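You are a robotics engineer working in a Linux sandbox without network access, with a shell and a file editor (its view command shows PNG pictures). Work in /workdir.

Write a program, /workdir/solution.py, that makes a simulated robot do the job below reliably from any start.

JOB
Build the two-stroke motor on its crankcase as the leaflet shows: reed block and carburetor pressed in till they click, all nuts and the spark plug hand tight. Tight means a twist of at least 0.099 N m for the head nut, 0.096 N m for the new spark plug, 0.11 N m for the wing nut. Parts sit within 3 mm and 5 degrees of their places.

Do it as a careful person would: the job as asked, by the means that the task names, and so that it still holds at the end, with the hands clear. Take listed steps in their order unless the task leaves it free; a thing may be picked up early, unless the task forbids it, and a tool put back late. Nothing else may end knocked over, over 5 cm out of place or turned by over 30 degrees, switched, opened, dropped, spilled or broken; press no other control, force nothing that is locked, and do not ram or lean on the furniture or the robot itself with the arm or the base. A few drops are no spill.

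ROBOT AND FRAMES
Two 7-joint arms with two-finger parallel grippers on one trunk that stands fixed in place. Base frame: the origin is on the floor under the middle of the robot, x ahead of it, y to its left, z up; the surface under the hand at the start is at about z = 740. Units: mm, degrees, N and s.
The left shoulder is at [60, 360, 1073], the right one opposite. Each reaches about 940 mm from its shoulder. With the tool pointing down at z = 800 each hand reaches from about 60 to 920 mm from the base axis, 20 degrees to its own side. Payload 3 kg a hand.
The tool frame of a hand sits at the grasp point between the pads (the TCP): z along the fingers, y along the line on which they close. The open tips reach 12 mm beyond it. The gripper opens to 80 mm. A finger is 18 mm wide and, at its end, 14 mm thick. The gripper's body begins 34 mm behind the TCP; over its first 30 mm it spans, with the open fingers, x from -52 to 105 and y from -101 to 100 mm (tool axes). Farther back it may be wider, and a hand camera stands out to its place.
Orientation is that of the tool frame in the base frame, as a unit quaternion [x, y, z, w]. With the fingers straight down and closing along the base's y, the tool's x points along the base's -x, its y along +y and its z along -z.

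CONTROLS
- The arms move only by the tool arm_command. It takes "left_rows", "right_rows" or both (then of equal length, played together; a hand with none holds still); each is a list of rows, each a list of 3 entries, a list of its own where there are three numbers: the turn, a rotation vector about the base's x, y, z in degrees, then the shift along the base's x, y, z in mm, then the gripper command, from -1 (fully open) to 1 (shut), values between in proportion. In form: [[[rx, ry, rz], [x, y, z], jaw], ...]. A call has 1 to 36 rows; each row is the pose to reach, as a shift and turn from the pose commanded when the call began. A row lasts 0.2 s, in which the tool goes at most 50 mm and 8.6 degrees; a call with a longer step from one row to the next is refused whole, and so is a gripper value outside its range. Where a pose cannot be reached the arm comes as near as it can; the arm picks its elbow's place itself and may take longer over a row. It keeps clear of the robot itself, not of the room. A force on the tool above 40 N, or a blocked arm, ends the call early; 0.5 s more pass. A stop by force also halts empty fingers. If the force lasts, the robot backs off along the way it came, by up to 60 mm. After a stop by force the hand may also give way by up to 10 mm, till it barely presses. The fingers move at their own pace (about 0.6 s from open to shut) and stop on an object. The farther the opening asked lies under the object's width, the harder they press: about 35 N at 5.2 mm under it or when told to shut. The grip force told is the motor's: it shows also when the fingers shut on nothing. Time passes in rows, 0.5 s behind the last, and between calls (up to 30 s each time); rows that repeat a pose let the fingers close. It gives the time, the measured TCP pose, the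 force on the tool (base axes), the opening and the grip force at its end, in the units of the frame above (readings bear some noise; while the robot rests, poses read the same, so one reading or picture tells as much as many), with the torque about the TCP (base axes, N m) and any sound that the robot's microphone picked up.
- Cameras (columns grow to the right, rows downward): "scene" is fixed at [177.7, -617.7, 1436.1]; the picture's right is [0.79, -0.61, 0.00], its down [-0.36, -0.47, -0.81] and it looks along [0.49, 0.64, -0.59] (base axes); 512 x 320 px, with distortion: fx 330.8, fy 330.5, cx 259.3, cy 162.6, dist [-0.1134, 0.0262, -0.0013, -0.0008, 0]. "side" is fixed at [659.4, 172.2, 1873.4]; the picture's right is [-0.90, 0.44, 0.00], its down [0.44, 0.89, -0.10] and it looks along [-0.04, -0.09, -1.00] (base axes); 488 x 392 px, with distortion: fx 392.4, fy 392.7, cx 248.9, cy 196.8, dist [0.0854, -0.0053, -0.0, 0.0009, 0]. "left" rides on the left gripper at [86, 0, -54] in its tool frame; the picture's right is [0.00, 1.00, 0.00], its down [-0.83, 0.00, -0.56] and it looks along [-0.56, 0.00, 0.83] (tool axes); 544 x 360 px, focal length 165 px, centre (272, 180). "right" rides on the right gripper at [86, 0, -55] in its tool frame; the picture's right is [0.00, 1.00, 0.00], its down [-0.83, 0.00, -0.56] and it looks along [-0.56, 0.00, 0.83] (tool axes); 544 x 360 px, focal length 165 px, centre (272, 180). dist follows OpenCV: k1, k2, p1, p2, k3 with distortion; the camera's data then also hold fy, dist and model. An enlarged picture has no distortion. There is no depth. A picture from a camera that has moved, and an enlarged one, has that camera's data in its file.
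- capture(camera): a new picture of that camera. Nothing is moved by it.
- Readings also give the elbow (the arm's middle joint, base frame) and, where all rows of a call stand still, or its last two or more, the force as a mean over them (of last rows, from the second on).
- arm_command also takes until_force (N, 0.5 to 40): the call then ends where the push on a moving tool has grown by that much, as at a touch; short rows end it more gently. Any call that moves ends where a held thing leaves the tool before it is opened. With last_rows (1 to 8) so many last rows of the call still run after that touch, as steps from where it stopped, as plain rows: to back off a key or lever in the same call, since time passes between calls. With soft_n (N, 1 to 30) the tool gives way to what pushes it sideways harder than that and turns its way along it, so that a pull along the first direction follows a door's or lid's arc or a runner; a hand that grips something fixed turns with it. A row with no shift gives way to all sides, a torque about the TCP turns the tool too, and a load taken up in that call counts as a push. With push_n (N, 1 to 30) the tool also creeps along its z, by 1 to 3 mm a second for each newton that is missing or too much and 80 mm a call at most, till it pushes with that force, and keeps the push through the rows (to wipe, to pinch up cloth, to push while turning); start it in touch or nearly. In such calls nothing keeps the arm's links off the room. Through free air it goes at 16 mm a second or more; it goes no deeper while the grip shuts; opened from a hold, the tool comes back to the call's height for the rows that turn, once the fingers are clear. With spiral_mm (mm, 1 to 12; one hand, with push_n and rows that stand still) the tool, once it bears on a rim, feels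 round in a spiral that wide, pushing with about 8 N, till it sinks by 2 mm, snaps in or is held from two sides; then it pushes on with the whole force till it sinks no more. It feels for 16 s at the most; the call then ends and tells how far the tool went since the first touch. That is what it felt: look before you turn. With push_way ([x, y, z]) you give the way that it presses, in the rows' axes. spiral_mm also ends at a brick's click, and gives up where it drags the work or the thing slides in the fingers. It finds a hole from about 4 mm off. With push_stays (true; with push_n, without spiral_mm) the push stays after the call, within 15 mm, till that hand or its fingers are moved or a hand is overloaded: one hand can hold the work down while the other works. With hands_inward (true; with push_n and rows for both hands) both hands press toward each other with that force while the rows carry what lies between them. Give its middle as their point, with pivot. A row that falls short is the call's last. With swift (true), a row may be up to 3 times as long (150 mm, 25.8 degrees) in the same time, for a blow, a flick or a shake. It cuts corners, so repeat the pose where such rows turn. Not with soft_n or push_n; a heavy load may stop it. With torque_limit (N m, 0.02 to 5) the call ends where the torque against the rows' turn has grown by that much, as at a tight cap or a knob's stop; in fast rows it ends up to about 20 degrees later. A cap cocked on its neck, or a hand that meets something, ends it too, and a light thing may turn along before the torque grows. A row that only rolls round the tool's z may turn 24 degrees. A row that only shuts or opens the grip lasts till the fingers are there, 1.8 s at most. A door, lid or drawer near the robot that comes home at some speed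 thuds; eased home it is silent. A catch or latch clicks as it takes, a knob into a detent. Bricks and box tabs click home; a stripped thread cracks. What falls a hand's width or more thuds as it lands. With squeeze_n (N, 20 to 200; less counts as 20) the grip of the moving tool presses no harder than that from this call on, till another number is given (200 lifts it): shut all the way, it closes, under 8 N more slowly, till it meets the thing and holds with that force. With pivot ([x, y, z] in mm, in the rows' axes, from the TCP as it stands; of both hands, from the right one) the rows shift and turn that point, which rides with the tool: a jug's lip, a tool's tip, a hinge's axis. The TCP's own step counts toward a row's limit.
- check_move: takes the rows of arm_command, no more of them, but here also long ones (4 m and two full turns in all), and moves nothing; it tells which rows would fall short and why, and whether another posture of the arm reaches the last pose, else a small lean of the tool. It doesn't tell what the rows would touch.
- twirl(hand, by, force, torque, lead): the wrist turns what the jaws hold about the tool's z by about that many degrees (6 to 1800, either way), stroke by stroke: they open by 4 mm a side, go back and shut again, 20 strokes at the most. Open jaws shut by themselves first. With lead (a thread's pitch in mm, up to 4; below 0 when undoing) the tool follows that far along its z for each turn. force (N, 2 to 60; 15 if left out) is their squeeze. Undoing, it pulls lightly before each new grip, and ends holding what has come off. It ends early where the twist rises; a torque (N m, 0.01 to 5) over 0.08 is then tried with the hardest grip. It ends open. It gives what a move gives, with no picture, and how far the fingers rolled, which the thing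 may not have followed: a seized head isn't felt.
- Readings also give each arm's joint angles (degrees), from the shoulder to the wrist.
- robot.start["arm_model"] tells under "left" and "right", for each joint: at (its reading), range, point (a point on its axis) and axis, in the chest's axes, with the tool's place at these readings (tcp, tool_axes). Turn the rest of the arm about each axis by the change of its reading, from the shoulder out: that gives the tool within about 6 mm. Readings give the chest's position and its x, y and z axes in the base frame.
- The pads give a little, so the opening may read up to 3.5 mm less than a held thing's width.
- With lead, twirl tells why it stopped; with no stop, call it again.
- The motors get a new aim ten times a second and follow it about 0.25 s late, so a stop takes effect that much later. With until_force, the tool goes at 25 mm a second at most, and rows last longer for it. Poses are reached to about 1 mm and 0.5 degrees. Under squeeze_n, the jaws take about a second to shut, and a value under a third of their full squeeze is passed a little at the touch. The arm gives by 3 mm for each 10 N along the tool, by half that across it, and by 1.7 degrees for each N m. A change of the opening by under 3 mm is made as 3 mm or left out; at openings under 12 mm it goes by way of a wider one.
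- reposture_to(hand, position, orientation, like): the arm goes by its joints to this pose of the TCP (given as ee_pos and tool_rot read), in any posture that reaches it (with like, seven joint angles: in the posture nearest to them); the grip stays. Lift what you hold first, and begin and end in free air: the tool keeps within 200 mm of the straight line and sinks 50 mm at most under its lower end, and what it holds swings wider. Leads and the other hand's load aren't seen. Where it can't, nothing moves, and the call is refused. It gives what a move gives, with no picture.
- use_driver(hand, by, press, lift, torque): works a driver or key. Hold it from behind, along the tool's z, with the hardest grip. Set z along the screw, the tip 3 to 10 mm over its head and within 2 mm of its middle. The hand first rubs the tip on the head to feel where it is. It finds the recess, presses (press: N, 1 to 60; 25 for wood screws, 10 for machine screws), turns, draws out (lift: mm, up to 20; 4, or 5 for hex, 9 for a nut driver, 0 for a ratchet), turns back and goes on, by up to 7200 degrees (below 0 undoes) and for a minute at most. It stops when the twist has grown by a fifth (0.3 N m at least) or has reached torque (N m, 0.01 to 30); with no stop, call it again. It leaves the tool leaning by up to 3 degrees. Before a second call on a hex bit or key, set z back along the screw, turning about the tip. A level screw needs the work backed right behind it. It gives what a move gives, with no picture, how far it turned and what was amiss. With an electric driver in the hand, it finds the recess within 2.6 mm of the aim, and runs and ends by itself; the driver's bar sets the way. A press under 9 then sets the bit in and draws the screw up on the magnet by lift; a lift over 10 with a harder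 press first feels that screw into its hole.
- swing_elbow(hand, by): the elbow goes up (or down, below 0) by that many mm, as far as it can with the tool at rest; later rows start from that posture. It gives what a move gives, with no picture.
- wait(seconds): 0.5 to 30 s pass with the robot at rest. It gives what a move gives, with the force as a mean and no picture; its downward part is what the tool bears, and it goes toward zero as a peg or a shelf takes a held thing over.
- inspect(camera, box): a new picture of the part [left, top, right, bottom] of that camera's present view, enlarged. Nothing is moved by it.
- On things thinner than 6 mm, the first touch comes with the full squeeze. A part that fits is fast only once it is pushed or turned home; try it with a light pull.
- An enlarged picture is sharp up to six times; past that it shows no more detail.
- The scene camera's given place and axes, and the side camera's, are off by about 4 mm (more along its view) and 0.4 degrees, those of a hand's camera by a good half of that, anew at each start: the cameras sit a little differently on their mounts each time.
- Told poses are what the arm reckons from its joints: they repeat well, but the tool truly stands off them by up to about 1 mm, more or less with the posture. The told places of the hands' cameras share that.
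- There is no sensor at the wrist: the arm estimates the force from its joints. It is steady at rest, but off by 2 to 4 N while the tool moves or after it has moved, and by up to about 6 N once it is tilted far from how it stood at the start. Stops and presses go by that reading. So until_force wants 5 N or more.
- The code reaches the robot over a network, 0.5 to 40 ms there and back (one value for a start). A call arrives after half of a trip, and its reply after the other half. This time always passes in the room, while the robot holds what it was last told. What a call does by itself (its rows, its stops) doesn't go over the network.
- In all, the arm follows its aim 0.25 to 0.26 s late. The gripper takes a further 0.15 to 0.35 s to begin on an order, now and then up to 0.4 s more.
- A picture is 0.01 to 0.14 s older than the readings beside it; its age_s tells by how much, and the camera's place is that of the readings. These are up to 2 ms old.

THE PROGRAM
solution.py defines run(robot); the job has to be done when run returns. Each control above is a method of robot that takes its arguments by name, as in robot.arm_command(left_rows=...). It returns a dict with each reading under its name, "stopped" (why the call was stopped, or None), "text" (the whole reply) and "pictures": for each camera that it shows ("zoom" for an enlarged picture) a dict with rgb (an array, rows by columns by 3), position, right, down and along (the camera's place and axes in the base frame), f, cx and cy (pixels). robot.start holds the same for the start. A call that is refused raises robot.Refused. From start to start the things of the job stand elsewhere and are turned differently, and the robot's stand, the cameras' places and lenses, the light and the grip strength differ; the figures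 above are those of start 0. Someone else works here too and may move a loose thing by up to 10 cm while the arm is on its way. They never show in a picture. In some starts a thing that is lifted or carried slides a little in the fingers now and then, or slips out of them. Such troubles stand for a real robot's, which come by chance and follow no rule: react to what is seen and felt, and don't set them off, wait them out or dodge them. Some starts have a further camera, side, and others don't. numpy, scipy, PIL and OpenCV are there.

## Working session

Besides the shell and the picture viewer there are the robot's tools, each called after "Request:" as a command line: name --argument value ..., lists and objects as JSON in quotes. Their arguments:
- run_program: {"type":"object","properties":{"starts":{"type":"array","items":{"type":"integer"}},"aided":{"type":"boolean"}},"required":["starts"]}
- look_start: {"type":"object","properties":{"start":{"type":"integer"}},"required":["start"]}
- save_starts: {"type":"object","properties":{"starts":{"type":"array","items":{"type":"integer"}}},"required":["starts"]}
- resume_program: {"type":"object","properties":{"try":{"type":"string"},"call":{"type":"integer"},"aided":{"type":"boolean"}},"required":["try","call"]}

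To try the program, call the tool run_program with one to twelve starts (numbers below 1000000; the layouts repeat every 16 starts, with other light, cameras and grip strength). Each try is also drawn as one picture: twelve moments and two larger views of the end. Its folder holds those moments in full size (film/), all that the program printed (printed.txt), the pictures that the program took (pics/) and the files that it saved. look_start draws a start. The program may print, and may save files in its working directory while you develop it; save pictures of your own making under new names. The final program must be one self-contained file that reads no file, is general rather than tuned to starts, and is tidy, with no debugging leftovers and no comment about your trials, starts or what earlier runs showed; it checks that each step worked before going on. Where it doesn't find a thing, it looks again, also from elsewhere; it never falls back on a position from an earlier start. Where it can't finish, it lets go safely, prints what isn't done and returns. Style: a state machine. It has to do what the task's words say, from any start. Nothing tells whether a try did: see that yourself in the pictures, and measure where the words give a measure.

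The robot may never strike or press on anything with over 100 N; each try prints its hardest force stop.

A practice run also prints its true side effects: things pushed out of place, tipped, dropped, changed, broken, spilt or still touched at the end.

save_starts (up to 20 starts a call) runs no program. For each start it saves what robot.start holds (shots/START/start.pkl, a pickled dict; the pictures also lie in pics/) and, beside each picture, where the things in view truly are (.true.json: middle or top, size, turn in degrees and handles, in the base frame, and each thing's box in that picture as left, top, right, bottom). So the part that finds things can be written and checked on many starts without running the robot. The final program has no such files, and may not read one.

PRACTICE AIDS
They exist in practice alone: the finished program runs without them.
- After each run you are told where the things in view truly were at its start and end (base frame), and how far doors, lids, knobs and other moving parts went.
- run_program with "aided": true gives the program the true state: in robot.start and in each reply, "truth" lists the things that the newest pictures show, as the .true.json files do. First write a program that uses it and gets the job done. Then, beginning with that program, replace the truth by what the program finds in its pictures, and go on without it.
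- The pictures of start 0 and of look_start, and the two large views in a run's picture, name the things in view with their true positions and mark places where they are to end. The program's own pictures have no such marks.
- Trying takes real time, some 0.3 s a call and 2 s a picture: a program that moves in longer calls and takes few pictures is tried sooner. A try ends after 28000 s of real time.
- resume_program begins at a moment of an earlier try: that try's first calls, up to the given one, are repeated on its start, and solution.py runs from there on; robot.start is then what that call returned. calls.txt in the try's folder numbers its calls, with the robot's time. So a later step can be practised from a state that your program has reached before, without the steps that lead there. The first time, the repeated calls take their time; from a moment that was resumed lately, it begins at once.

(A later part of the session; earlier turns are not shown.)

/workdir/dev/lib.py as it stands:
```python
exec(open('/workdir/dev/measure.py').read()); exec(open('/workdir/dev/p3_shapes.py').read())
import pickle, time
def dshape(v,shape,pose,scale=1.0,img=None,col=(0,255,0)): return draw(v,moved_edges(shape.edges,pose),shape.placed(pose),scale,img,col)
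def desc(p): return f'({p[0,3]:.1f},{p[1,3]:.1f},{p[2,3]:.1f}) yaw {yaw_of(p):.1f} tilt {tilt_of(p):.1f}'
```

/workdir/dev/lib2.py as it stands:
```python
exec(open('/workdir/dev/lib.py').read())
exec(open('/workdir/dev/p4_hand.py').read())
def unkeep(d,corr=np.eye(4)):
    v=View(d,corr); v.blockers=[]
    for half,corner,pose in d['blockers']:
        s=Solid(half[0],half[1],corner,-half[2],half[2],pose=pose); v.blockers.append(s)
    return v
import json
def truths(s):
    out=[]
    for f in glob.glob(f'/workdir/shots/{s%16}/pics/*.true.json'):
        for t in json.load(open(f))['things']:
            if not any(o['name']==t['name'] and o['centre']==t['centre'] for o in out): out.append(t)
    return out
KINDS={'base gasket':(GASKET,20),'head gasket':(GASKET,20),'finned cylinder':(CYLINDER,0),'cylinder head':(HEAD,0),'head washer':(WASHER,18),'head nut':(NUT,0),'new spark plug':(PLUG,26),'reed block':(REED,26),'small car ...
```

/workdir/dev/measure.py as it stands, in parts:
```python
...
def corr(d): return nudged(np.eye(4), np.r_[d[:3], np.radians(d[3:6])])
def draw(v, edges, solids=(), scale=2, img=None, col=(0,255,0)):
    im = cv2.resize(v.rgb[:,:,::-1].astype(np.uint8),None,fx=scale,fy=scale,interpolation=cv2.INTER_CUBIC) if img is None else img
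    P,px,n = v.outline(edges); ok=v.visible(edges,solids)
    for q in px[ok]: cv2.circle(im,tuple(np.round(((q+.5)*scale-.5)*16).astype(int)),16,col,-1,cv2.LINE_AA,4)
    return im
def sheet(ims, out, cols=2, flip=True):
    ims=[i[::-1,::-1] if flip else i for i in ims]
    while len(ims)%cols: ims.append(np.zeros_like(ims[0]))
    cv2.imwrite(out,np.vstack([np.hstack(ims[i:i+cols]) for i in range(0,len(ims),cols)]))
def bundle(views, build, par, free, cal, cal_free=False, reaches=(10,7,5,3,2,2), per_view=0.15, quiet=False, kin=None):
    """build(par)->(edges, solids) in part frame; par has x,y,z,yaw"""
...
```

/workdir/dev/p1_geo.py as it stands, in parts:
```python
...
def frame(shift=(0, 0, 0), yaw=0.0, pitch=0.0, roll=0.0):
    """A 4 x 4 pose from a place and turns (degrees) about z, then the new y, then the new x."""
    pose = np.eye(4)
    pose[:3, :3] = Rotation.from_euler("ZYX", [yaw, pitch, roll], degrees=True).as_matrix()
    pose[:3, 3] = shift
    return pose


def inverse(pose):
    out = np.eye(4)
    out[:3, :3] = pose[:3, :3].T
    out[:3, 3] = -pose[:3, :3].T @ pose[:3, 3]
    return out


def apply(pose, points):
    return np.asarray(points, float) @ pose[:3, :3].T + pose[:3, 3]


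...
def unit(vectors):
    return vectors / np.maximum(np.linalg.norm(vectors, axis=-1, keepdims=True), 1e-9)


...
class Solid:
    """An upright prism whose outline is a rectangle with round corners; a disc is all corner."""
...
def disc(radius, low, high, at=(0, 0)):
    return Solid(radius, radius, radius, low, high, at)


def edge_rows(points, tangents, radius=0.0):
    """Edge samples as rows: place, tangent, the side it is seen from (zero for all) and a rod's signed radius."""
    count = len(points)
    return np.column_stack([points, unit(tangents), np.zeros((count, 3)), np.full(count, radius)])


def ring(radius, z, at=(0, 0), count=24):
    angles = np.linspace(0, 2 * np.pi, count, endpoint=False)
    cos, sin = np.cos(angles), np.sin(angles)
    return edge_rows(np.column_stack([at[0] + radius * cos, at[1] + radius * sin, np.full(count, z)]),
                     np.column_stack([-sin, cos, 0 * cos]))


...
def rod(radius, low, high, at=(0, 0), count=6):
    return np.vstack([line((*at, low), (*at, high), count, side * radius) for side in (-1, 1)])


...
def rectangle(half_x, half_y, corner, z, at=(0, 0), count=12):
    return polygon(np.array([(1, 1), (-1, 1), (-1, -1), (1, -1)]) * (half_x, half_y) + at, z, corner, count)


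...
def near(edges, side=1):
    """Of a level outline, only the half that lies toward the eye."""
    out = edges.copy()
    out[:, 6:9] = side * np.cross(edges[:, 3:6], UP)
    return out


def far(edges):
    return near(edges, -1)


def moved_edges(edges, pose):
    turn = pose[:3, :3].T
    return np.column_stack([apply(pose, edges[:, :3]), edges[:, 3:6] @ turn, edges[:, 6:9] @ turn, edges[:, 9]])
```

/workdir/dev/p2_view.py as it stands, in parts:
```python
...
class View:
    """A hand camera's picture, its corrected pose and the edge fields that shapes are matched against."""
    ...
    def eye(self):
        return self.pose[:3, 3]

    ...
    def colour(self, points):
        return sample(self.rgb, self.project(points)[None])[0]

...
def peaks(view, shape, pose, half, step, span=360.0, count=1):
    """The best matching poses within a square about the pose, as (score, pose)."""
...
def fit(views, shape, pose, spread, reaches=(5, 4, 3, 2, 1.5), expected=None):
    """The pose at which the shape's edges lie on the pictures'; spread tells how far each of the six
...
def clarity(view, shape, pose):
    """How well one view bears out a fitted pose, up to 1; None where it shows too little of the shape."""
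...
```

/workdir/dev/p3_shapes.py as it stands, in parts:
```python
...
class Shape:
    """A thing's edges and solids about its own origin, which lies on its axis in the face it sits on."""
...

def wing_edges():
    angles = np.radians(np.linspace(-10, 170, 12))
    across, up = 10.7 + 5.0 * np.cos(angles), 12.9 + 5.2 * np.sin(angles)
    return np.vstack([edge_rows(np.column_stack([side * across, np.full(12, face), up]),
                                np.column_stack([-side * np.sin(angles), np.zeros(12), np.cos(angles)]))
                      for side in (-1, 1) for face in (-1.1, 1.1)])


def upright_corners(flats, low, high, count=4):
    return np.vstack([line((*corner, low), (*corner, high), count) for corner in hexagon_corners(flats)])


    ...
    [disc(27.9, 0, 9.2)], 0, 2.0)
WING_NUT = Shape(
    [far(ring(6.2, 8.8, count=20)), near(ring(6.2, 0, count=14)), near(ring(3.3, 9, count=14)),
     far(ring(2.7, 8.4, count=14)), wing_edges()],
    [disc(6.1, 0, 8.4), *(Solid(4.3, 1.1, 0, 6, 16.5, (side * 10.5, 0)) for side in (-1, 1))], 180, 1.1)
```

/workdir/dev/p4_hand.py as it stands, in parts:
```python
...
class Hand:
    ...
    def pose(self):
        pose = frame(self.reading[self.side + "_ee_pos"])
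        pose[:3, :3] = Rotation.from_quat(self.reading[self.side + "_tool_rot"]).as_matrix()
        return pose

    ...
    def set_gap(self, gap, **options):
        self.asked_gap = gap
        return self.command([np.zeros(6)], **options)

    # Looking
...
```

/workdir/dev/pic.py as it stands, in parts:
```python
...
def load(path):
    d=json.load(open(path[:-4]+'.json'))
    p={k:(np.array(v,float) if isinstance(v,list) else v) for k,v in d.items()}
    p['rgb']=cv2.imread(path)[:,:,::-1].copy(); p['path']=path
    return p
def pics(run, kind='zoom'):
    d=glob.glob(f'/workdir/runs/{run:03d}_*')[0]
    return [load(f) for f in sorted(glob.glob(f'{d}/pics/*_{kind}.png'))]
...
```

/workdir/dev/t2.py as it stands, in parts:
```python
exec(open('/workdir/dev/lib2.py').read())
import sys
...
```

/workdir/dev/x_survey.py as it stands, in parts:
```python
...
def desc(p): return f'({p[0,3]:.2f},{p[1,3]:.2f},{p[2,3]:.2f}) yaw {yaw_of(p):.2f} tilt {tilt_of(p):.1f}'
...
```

View /workdir/pics/m.png

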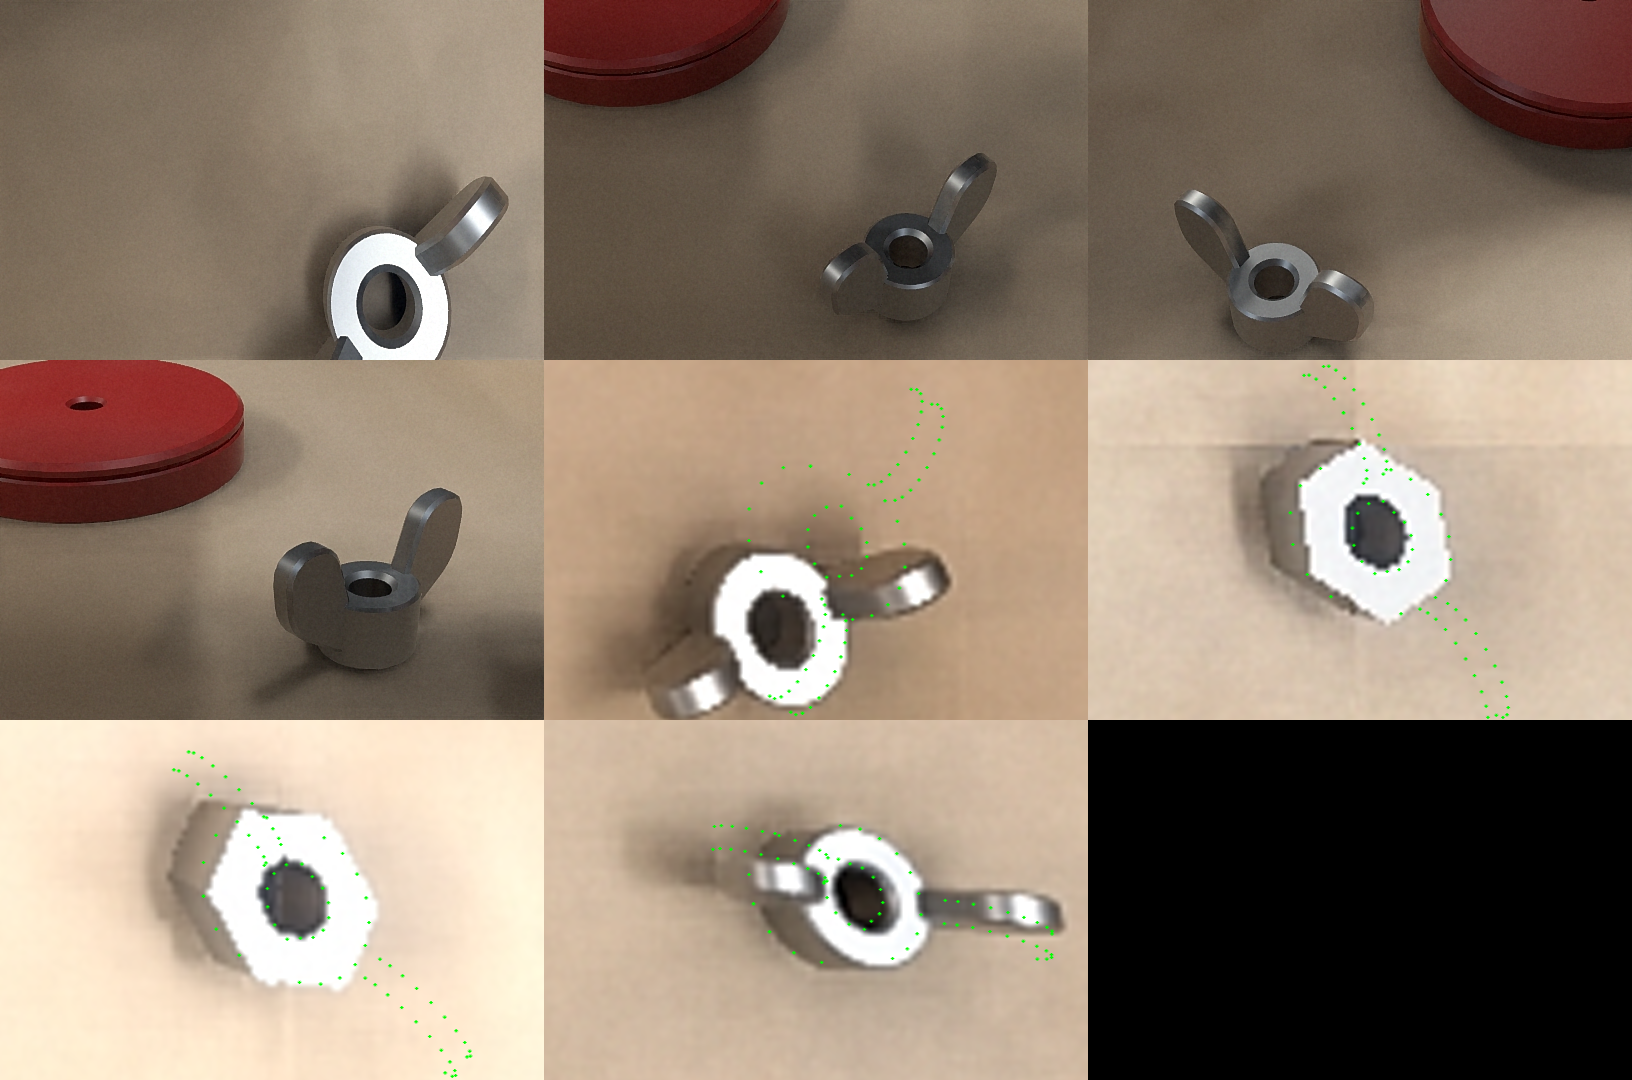

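```bash
cd /workdir; cat > dev/t3.py <<'E'
exec(open('/workdir/dev/lib2.py').read())
print([t for s in range(16) for t in truths(s) if t['name']=='wing nut'][:2])
Z=pics(5); K=[-3.18,0.5,-4.6,.13,.13,-.38]
vs=[View(Z[i],corr(K)) for i in (58,59,60,64)]
def rr(v,u,w):
    d=v.pose[:3,:3]@np.array([(543-u-v.centre[0])/v.focal,(359-w-v.centre[1])/v.focal,1]); return unit(d)
def tri2(obs):
    A=np.zeros((3,3));b=np.zeros(3)
    for v,u,w in obs:
        d=rr(v,u,w);M=np.eye(3)-np.outer(d,d);A+=M;b+=M@v.eye
    return np.linalg.solve(A,b)
c=tri2([(vs[0],388,306),(vs[1],908-544,248),(vs[2],1274-1088,279),(vs[3],370,585-360)]); print(c)
w=tri2([(vs[0],480,210),(vs[1],975-544,165),(vs[3],440,492-360)]); print(w, np.degrees(np.arctan2(*(w-c)[1::-1])))
def build(p):
    ang=np.radians(np.linspace(-75,140,16)); t=np.radians(p['t'])
    def el(a):
        x,z=p['a']*np.cos(a),p['b']*np.sin(a); return p['cx']+x*np.cos(t)-z*np.sin(t), p['cz']+x*np.sin(t)+z*np.cos(t)
    x,z=el(ang); x2,z2=el(ang+.01)
    W=[edge_rows(np.column_stack([s*x,np.full(16,f*p['h']),z]),np.column_stack([s*(x2-x),0*x,z2-z])) for s in(-1,1) for f in(-1,1)]
    E=np.vstack([ring(p['r1'],p['z1'],count=24),near(ring(p['r0'],0,count=20)),ring(p['r2'],p['z1'],count=20),far(ring(p['r3'],p['z3'],count=16)),rod(p['r0'],1,8,count=4)]+W)
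    return E,[disc(5.6,0,8.3)]+[Solid(3.5,.9,0,7,15,(s*9.5,0)) for s in(-1,1)]
par=dict(x=c[0],y=c[1],z=c[2]-9,yaw=np.degrees(np.arctan2(*(w-c)[1::-1])),cx=9.5,cz=11.5,a=7,b=4,t=55,h=1.15,r0=6.1,r1=5.6,z1=9,r2=3.3,r3=2.7,z3=8.4)
p,c,E,S=bundle(vs,build,par,[k for k in par if k!='z1'],K,reaches=(14,10,7,5,3,2,2))
sheet([draw(v,E,S,1.4) for v in vs],'pics/m.png',2)
E
python dev/t3.py
```

```text
[{'name': 'wing nut', 'centre': [553.0, -334.0, 749.0], 'size': [31.0, 11.0, 18.0], 'yaw': -82.0, 'tilt': 0, 'foot_top_z': [740.0, 758.0], 'box': [145, 282, 150, 292]}]
[ 647.79 -376.19  748.83]
[ 653.35 -387.28  757.24] -63.36378310516221
{'x': 647.76, 'y': -376.24, 'z': 740.01, 'yaw': -64.04, 'cx': 10.4, 'cz': 11.74, 'a': 6.73, 'b': 4.89, 't': 63.14, 'h': 1.12, 'r0': 6.1, 'r1': 6.1, 'r2': 3.45, 'r3': 2.76, 'z3': 8.22}
 cal [-3.18  0.5  -4.6   0.13  0.13 -0.38]  med res [0.23 0.34 0.41 0.47] offs [0.33 0.15 0.32 0.28]
```

View /workdir/pics/m.png

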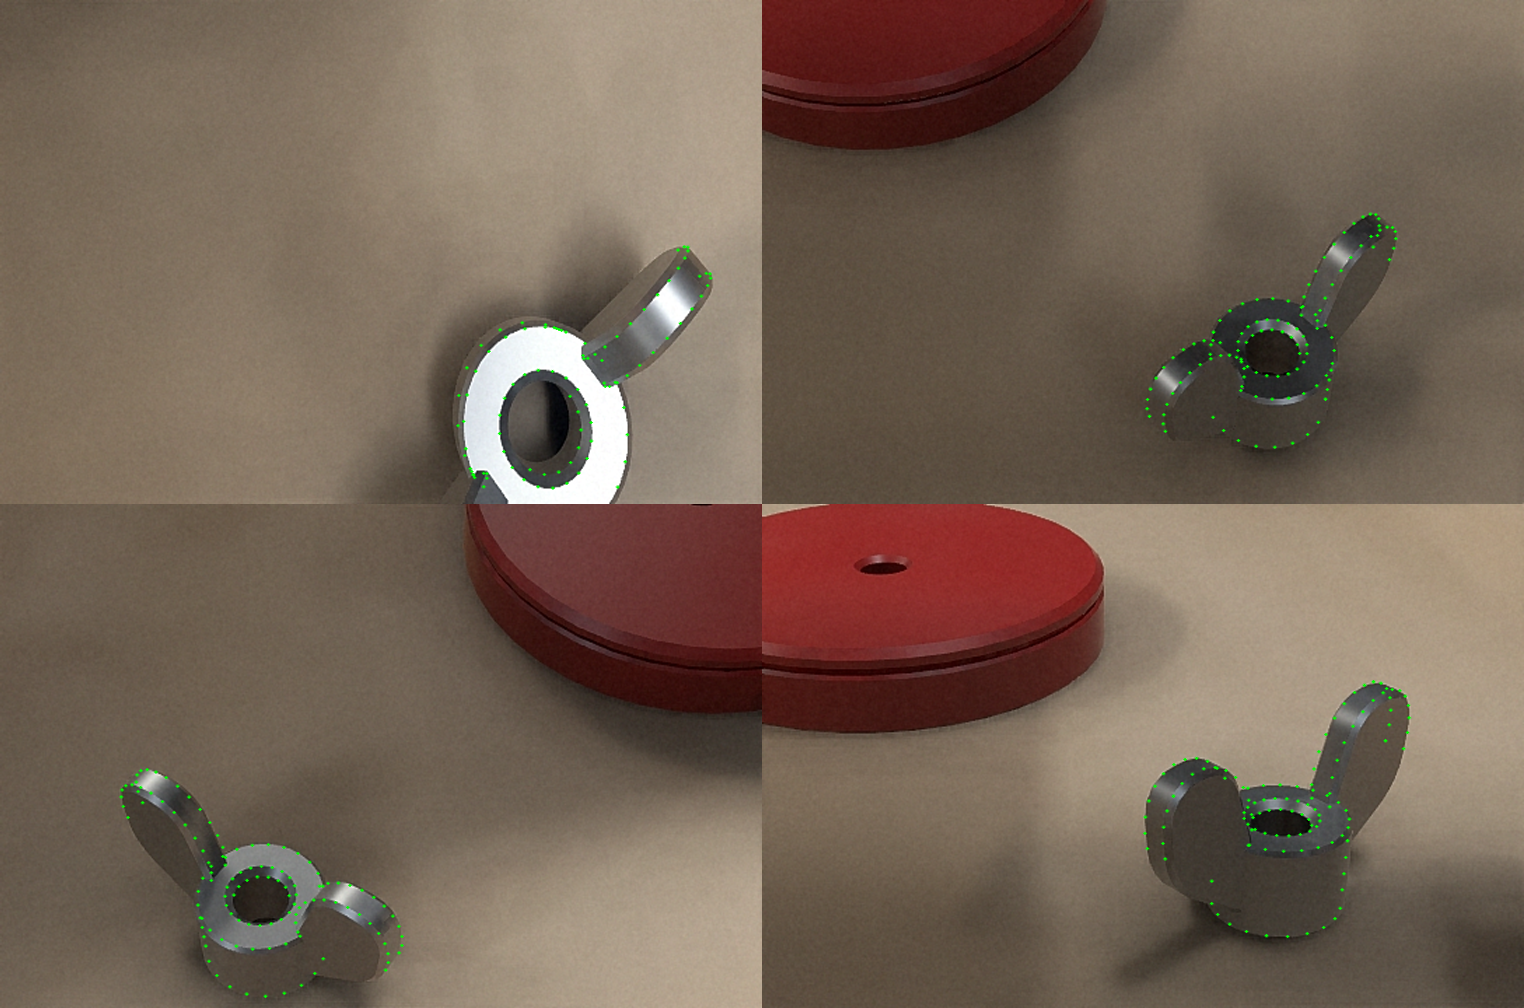

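```bash
cd /workdir; python - <<'E'
s=open('dev/p3_shapes.py').read()
a=s.index('def wing_edges'); b=s.index('def upright_corners')
s=s[:a]+'''def wing_edges():
    angles = np.radians(np.linspace(-40, 130, 10))
    cos, sin, flat = np.cos(angles), np.sin(angles), np.zeros(10)
    rim = edge_rows(np.column_stack([6.73 * cos, flat, 4.89 * sin]), np.column_stack([-6.73 * sin, flat, 4.89 * cos]))
    return np.vstack([moved_edges(rim, frame(yaw=yaw) @ frame((10.4, face, 11.75), pitch=-63))
                      for yaw in (0, 180) for face in (-1.12, 1.12)])


'''+s[b:]
a=s.index('WING_NUT = Shape')
s=s[:a]+'''WING_NUT = Shape(
    [far(ring(6.0, 8.9, count=24)), near(ring(5.8, 9, count=16)), near(ring(6.1, 0, count=14)),
     near(ring(3.4, 9, count=18)), far(ring(2.76, 8.3, count=18)), wing_edges()],
    [disc(5.7, 0, 8.2), *(Solid(4.5, 1.1, 0, 7, 15.5, (side * 10, 0)) for side in (-1, 1))], 180, 1.1, 0.6)
'''
open('dev/p3_shapes.py','w').write(s)
E
cat > dev/t4.py <<'E'
exec(open('/workdir/dev/lib2.py').read())
import sys
SP={'base gasket':(23,1.5),'head gasket':(23,1.5),'finned cylinder':(23,52),'cylinder head':(7.5,27),'head washer':(5.3,3.5),'head nut':(5,12),'filter dish':(19,3),'pleated filter':(18,27.3),'filter cover':(18,9.7)}
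for s in range(1,9):
    d=pickle.load(open(f'/workdir/runs/008_start{s}/survey.pkl','rb')); T=truths(s)
    V={h:unkeep(d[h]['survey'],d[h]['correction']) for h in('left','right')}; E=d['right']['engine']
    c=peaks(V['right'],WING_NUT,frame((610,E[1,3]-420,739.5),0),75,1.4,count=3); o=[]
    for sc,p in c:
        p=fit([V['right']],WING_NUT,p,np.array([3,3,.5,.01,.01,8]),(3,2,1.5)); o.append(f"{sc:.2f}/{clarity(V['right'],WING_NUT,p) or 0:.2f} {p[:2,3].round()}")
    print(s,*o)
    line_=''
    for t in sorted(T,key=lambda t:t['name']):
        if t['name'] in SP:
            v=V['left' if t['centre'][1]>E[1,3] else 'right']; r,z=SP[t['name']]; sh=KINDS[t['name']][0]
            p=frame((*t['centre'][:2],t['foot_top_z'][0]),t['yaw']); p=peaks(v,sh,p,12 if 'cyl' in t['name'] else 4,1)[0][1]
            col=np.median(np.log(v.colour(apply(p,ring(r,z)[:,:3]))+8),0); ref=np.log(np.median(v.rgb[::9,::9].reshape(-1,3),0)+8)
            line_+=f" {t['name'].split()[-1][:4]}({col[0]-col[1]:.2f},{col[1]-col[2]:.2f},{col[1]-ref[1]:.1f})"
    print(f'   ref {ref[0]-ref[1]:.2f},{ref[1]-ref[2]:.2f}',line_)
E
python dev/t4.py
```

```text
1 0.37/0.43 [ 612. -289.] 0.17/0.16 [ 619. -295.] 0.15/0.13 [ 606. -280.]
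   ref 0.18,0.22  gask(-0.45,0.26,-0.2) head(0.03,0.02,-0.0) cove(1.01,0.08,-0.9) dish(0.07,0.04,-1.0) cyli(0.02,-0.01,-0.8) gask(0.51,0.46,-0.3) nut(0.05,0.03,-0.0) nut(0.05,0.04,-0.2) nut(0.00,0.00,0.6) nut(0.04,0.02,0.5) wash(0.27,0.75,-0.2) wash(0.28,0.73,-0.3) wash(0.27,0.72,-0.3) wash(0.23,0.72,-0.1) filt(0.77,0.54,-0.5)
2 0.31/0.27 [ 632. -305.] 0.17/0.16 [ 634. -295.] 0.13/0.11 [ 635. -315.]
   ref 0.11,0.12  gask(-0.44,0.26,-0.1) head(0.02,0.01,0.1) cove(0.62,-0.03,-0.4) dish(-0.01,-0.04,-1.1) cyli(0.02,-0.00,-0.8) gask(0.46,0.43,-0.1) nut(-0.02,-0.04,-0.3) nut(-0.02,-0.03,0.2) nut(-0.00,-0.01,0.3) nut(-0.00,-0.01,0.3) wash(0.25,0.73,-0.2) wash(0.26,0.71,-0.4) wash(0.24,0.71,-0.3) wash(0.21,0.66,0.0) filt(0.68,0.46,-0.5)
3 0.11/0.12 [ 643. -320.] 0.11/0.09 [ 646. -314.] 0.11/0.12 [ 641. -342.]
   ref 0.18,0.16  gask(-0.43,0.27,-0.1) head(0.05,0.03,0.1) cove(0.80,0.01,-0.6) dish(0.06,0.00,-1.0) cyli(0.06,0.01,-0.8) gask(0.51,0.43,-0.2) nut(0.05,-0.01,-0.0) nut(0.00,0.00,0.4) nut(0.00,0.00,0.4) nut(0.00,0.00,0.4) wash(0.29,0.73,-0.4) wash(0.29,0.71,-0.3) wash(0.26,0.68,-0.1) wash(0.19,0.60,0.2) filt(0.78,0.48,-0.5)
4 0.30/0.28 [ 581. -297.] 0.14/0.11 [ 593. -301.] 0.13/0.10 [ 636. -266.]
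   ref 0.11,0.17  gask(-0.41,0.30,-0.1) head(0.05,0.06,0.0) cove(0.88,0.02,-0.7) dish(-0.02,0.01,-0.8) cyli(0.04,0.05,-0.8) gask(0.54,0.46,-0.4) nut(-0.02,0.01,-0.1) nut(-0.04,-0.01,0.4) nut(-0.04,-0.01,0.4) nut(-0.02,-0.00,0.6) wash(0.31,0.76,-0.4) wash(0.29,0.74,-0.4) wash(0.27,0.73,-0.2) wash(0.25,0.70,0.1) filt(0.70,0.48,-0.4)
5 0.28/0.27 [ 612. -503.] 0.18/0.11 [ 659. -473.] 0.14/0.10 [ 674. -468.]
   ref 0.11,0.13  gask(-0.45,0.24,-0.2) head(0.01,0.02,-0.0) cove(0.71,-0.03,-0.6) dish(-0.01,-0.03,-0.9) cyli(0.02,-0.02,-0.8) gask(0.32,0.32,-0.0) nut(0.00,0.00,0.2) nut(-0.02,-0.05,-0.1) nut(-0.00,0.00,0.2) nut(-0.00,0.00,0.2) wash(0.24,0.71,-0.3) wash(0.23,0.69,-0.2) wash(0.22,0.66,-0.0) wash(0.02,0.45,0.3) filt(0.65,0.44,-0.5)
6 0.35/0.43 [ 613. -316.] 0.16/0.11 [ 684. -313.] 0.16/0.13 [ 624. -320.]
   ref 0.10,0.18  gask(-0.49,0.26,-0.2) head(-0.02,0.02,-0.0) cove(0.66,0.02,-0.6) dish(-0.03,0.02,-1.0) cyli(-0.02,-0.00,-0.8) gask(0.46,0.41,-0.3) nut(-0.04,-0.00,0.1) nut(-0.03,0.01,-0.0) nut(-0.00,0.00,0.5) nut(-0.03,-0.01,0.4) wash(0.21,0.70,-0.2) wash(0.20,0.67,-0.0) wash(0.15,0.61,0.3) filt(0.70,0.53,-0.5)
7 0.33/0.43 [ 657. -378.] 0.30/0.28 [ 651. -285.] 0.21/0.17 [ 655. -369.]
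   ref 0.13,0.15  gask(-0.45,0.29,-0.0) head(0.04,0.05,0.0) cove(0.89,0.02,-0.7) dish(0.01,-0.00,-1.3) cyli(0.03,0.02,-0.7) gask(0.51,0.45,-0.1) nut(-0.01,-0.02,0.4) nut(-0.00,-0.00,0.5) nut(0.00,-0.01,-0.0) nut(0.00,-0.00,0.5) wash(0.27,0.74,-0.4) wash(0.27,0.70,-0.2) wash(0.24,0.74,-0.0) wash(0.22,0.69,0.3) filt(0.72,0.47,-0.5)
8 0.34/0.47 [ 586. -360.] 0.16/0.15 [ 583. -352.] 0.16/0.27 [ 574. -264.]
   ref 0.15,0.20  gask(-0.43,0.29,-0.2) head(0.05,0.05,0.0) cove(0.71,0.06,-0.5) dish(0.02,0.04,-0.9) cyli(0.05,0.03,-0.8) gask(0.50,0.47,-0.2) nut(0.02,0.02,0.2) nut(0.01,0.02,0.5) nut(0.02,0.03,-0.0) nut(0.00,0.02,0.5) wash(0.31,0.74,-0.3) wash(0.29,0.74,-0.3) wash(0.25,0.73,-0.1) wash(0.21,0.67,0.3) filt(0.74,0.52,-0.5)
```

```bash
cd /workdir; cat > dev/t5.py <<'E'
exec(open('/workdir/dev/lib2.py').read())
ims=[]
for s in range(1,9):
    d=pickle.load(open(f'/workdir/runs/008_start{s}/survey.pkl','rb'))
    v=unkeep(d['right']['survey'],d['right']['correction']); E=d['right']['engine']
    c=[]
    for x in (560,680,800):
        for y in (-180,-60,60): c+=peaks(v,WING_NUT,frame((x,E[1,3]-250+y,739.5),0),61,1.4,count=2)
    c.sort(key=lambda q:-q[0]); im=None
    for sc,p in c[:1]:
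        p=fit([v],WING_NUT,p,np.array([3,3,.5,.01,.01,8]),(3,2,1.5)); im=dshape(v,WING_NUT,p,1,im); print(s,round(sc,2),desc(p))
    ims.append(cv2.resize(im[100:1000,:900],None,fx=.5,fy=.5,interpolation=cv2.INTER_AREA))
sheet(ims,'pics/m.png',4)
E
python dev/t5.py
```

```text
1 0.38 (612.0,-288.9,739.5) yaw -79.7 tilt 0.0
2 0.34 (655.6,-246.1,739.5) yaw 73.6 tilt 0.0
3 0.34 (773.2,-334.8,739.5) yaw 91.3 tilt 0.0
4 0.35 (634.2,-251.9,739.5) yaw 81.8 tilt 0.0
5 0.36 (840.5,-365.5,739.5) yaw 28.7 tilt 0.0
6 0.39 (613.4,-315.9,739.5) yaw -61.1 tilt 0.0
7 0.35 (656.9,-377.6,739.6) yaw 83.2 tilt 0.0
8 0.37 (586.1,-359.9,739.5) yaw -90.6 tilt 0.0
```

View /workdir/pics/m.png

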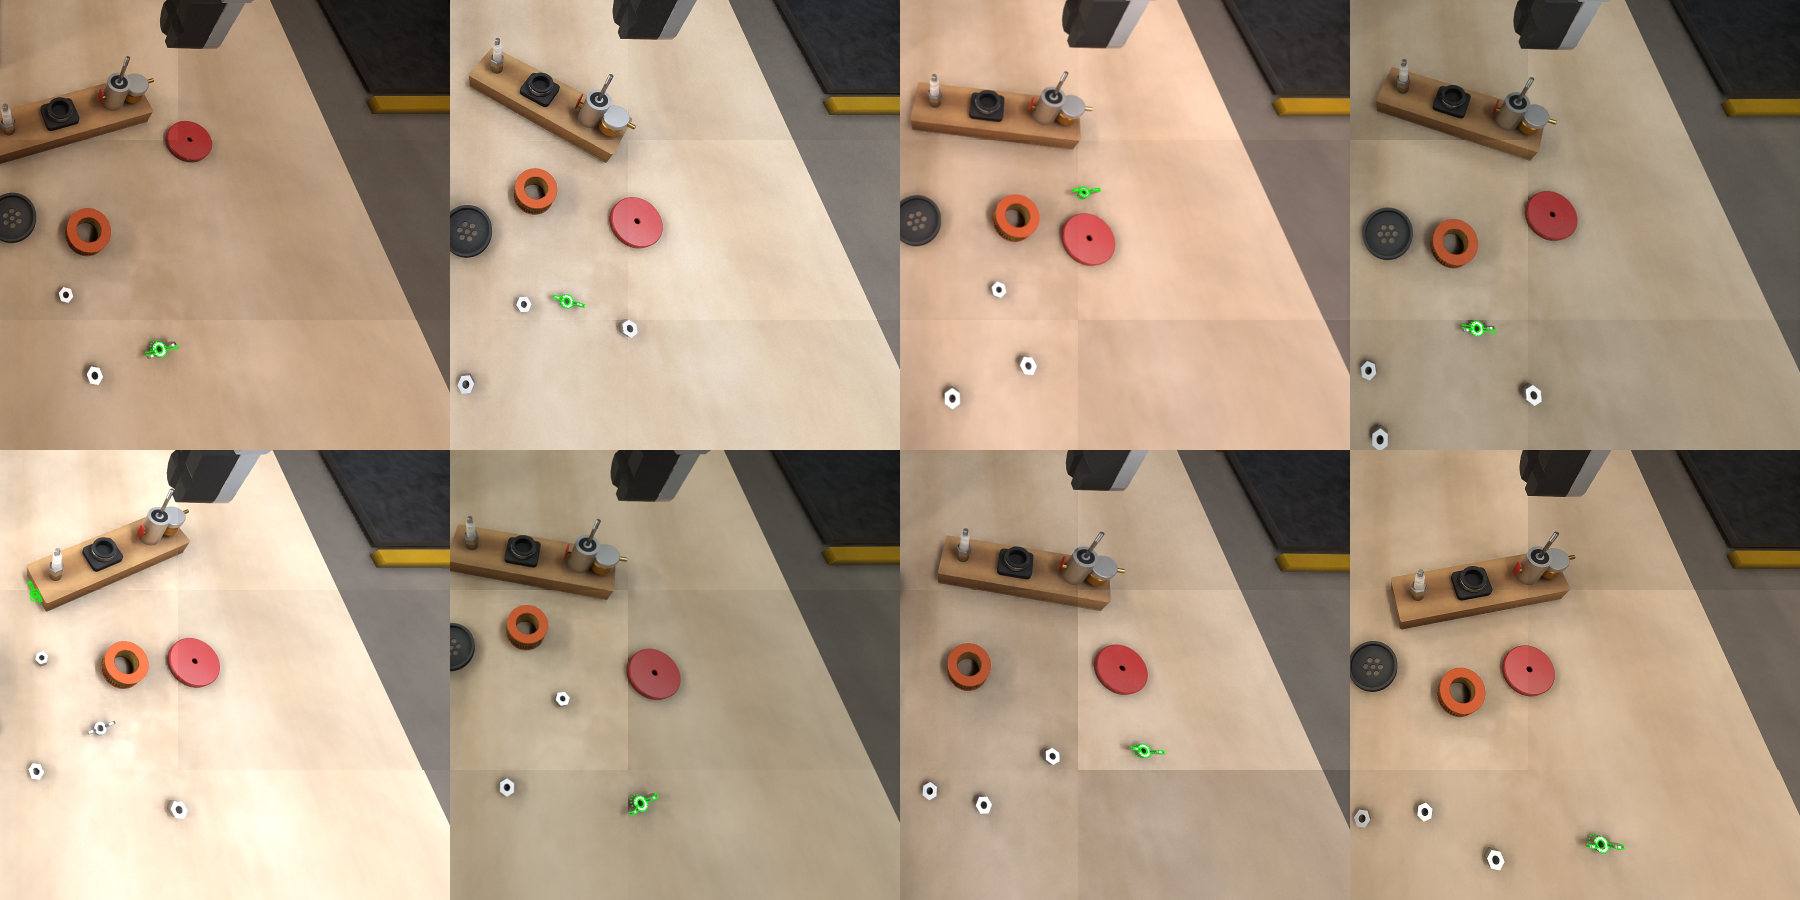

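```bash
cd /workdir; python - <<'E'
s=open('dev/p3_shapes.py').read()
s=s.replace("np.linspace(-40, 130, 10)","np.linspace(-30, 130, 6)").replace("np.zeros(10)\n","np.zeros(6)\n")
s=s.replace("""[far(ring(6.0, 8.9, count=24)), near(ring(5.8, 9, count=16)), near(ring(6.1, 0, count=14)),
     near(ring(3.4, 9, count=18)), far(ring(2.76, 8.3, count=18)), wing_edges()]""","""[far(ring(6.0, 8.9, count=30)), near(ring(5.8, 9, count=24)), near(ring(6.1, 0, count=14)),
     near(ring(3.4, 9, count=28)), far(ring(2.9, 8.5, count=28)), wing_edges()]""")
open('dev/p3_shapes.py','w').write(s)
E
cat > dev/t6.py <<'E'
exec(open('/workdir/dev/lib2.py').read())
Z=pics(5); KL=[1.71,-0.2,-0.38,.05,-.09,.01]; KR=[-3.18,0.5,-4.6,.13,.13,-.38]
d=pickle.load(open('/workdir/runs/007_start0/survey.pkl','rb'))
vs=[unkeep(d['left']['survey'],corr(KL))]+[View(Z[i],corr(KL)) for i in range(0,15)]
def build(p):
    E=np.vstack([rectangle(p['hx'],p['hy'],3,p['top'],count=40),near(rectangle(p['hx'],p['hy'],3,0,count=30)),rectangle(p['rx'],p['ry'],.5,p['rz'],(p['ox'],p['oy']),40)])
    return E,[Solid(p['hx'],p['hy'],0,0,p['top'])]+[Solid(39,29,6,20,21.5,(s*60,30)) for s in(-1,1)]+[disc(7.2,18,21.5,(x,-42)) for x in(-75,-25,25,75)]
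par=dict(x=637.5,y=309.7,z=740,yaw=-98,hx=120,hy=76,top=8,rx=104,ry=4,rz=18,ox=0,oy=-42)
p,c,E,S=bundle(vs,build,par,[k for k in par if k!='z'],KL,reaches=(14,14,10,7,5,3,2,2))
a=draw(vs[0],E,S,.7); b=draw(vs[4],E,S,1.39)
T=inverse(frame((p['x'],p['y'],740),p['yaw'])); print(apply(T,[(676,365,760),(659,246,760),(607,390,758),(585,241,758)]))
vs=[unkeep(d['right']['survey'],corr(KR))]+[View(Z[i],corr(KR)) for i in range(37,49)]
def build(p):
    E=np.vstack([rectangle(p['hx'],p['hy'],3,p['top'],count=40),near(rectangle(p['hx'],p['hy'],3,0,count=30))])
    return E,[Solid(p['hx'],p['hy'],0,0,p['top']),disc(8,26,80,(-75,0)),Solid(21,18,0,26,47,(-9,0)),Solid(30,15,0,26,70,(75,0))]
par=dict(x=907.5,y=-236,z=740,yaw=-106,hx=106,hy=27,top=26)
p,c,E,S=bundle(vs,build,par,[k for k in par if k!='z'],KR,reaches=(14,14,10,7,5,3,2,2))
T=inverse(frame((p['x'],p['y'],740),p['yaw'])); print(apply(T,[(929,-164,760),(910,-227,760)]))
cc=draw(vs[0],E,S,.7)
cv2.imwrite('pics/m.png',np.hstack([a[::-1,::-1],cc[::-1,::-1]]))
E
python dev/t6.py
```

```text
{'x': 638.8, 'y': 310.43, 'yaw': -98.12, 'hx': 120.18, 'hy': 69.97, 'top': 9.15, 'rx': 104.8, 'ry': 3.64, 'rz': 18.2, 'ox': -0.11, 'oy': -43.97}
 cal [ 1.71 -0.2  -0.38  0.05 -0.09  0.01]  med res [0.38 0.16 0.12 0.63 0.48 0.26 0.24 0.11 0.22 0.6  0.21 0.26 0.35 0.52 0.24 0.28] offs [0.2  0.06 0.02 0.18 0.12 0.06 0.12 0.06 0.14 0.16 0.06 0.21 0.13 0.03 0.19 0.21]
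[[-59.28  29.12  20.  ]
 [ 60.93  29.09  20.  ]
 [-74.28 -42.71  18.  ]
 [ 76.33 -43.46  18.  ]]
{'x': 906.51, 'y': -238.52, 'yaw': -106.15, 'hx': 105.08, 'hy': 30.05, 'top': 25.32}
 cal [-3.18  0.5  -4.6   0.13  0.13 -0.38]  med res [0.26 0.28 0.14 0.88 0.36 0.27 0.31 0.22 0.44 0.75 0.14 0.22 0.34] offs [0.14 0.22 0.14 0.13 0.29 0.07 0.16 0.12 0.12 0.25 0.07 0.14 0.04]
[[-77.84   0.87  20.  ]
 [-12.04   0.14  20.  ]]
```

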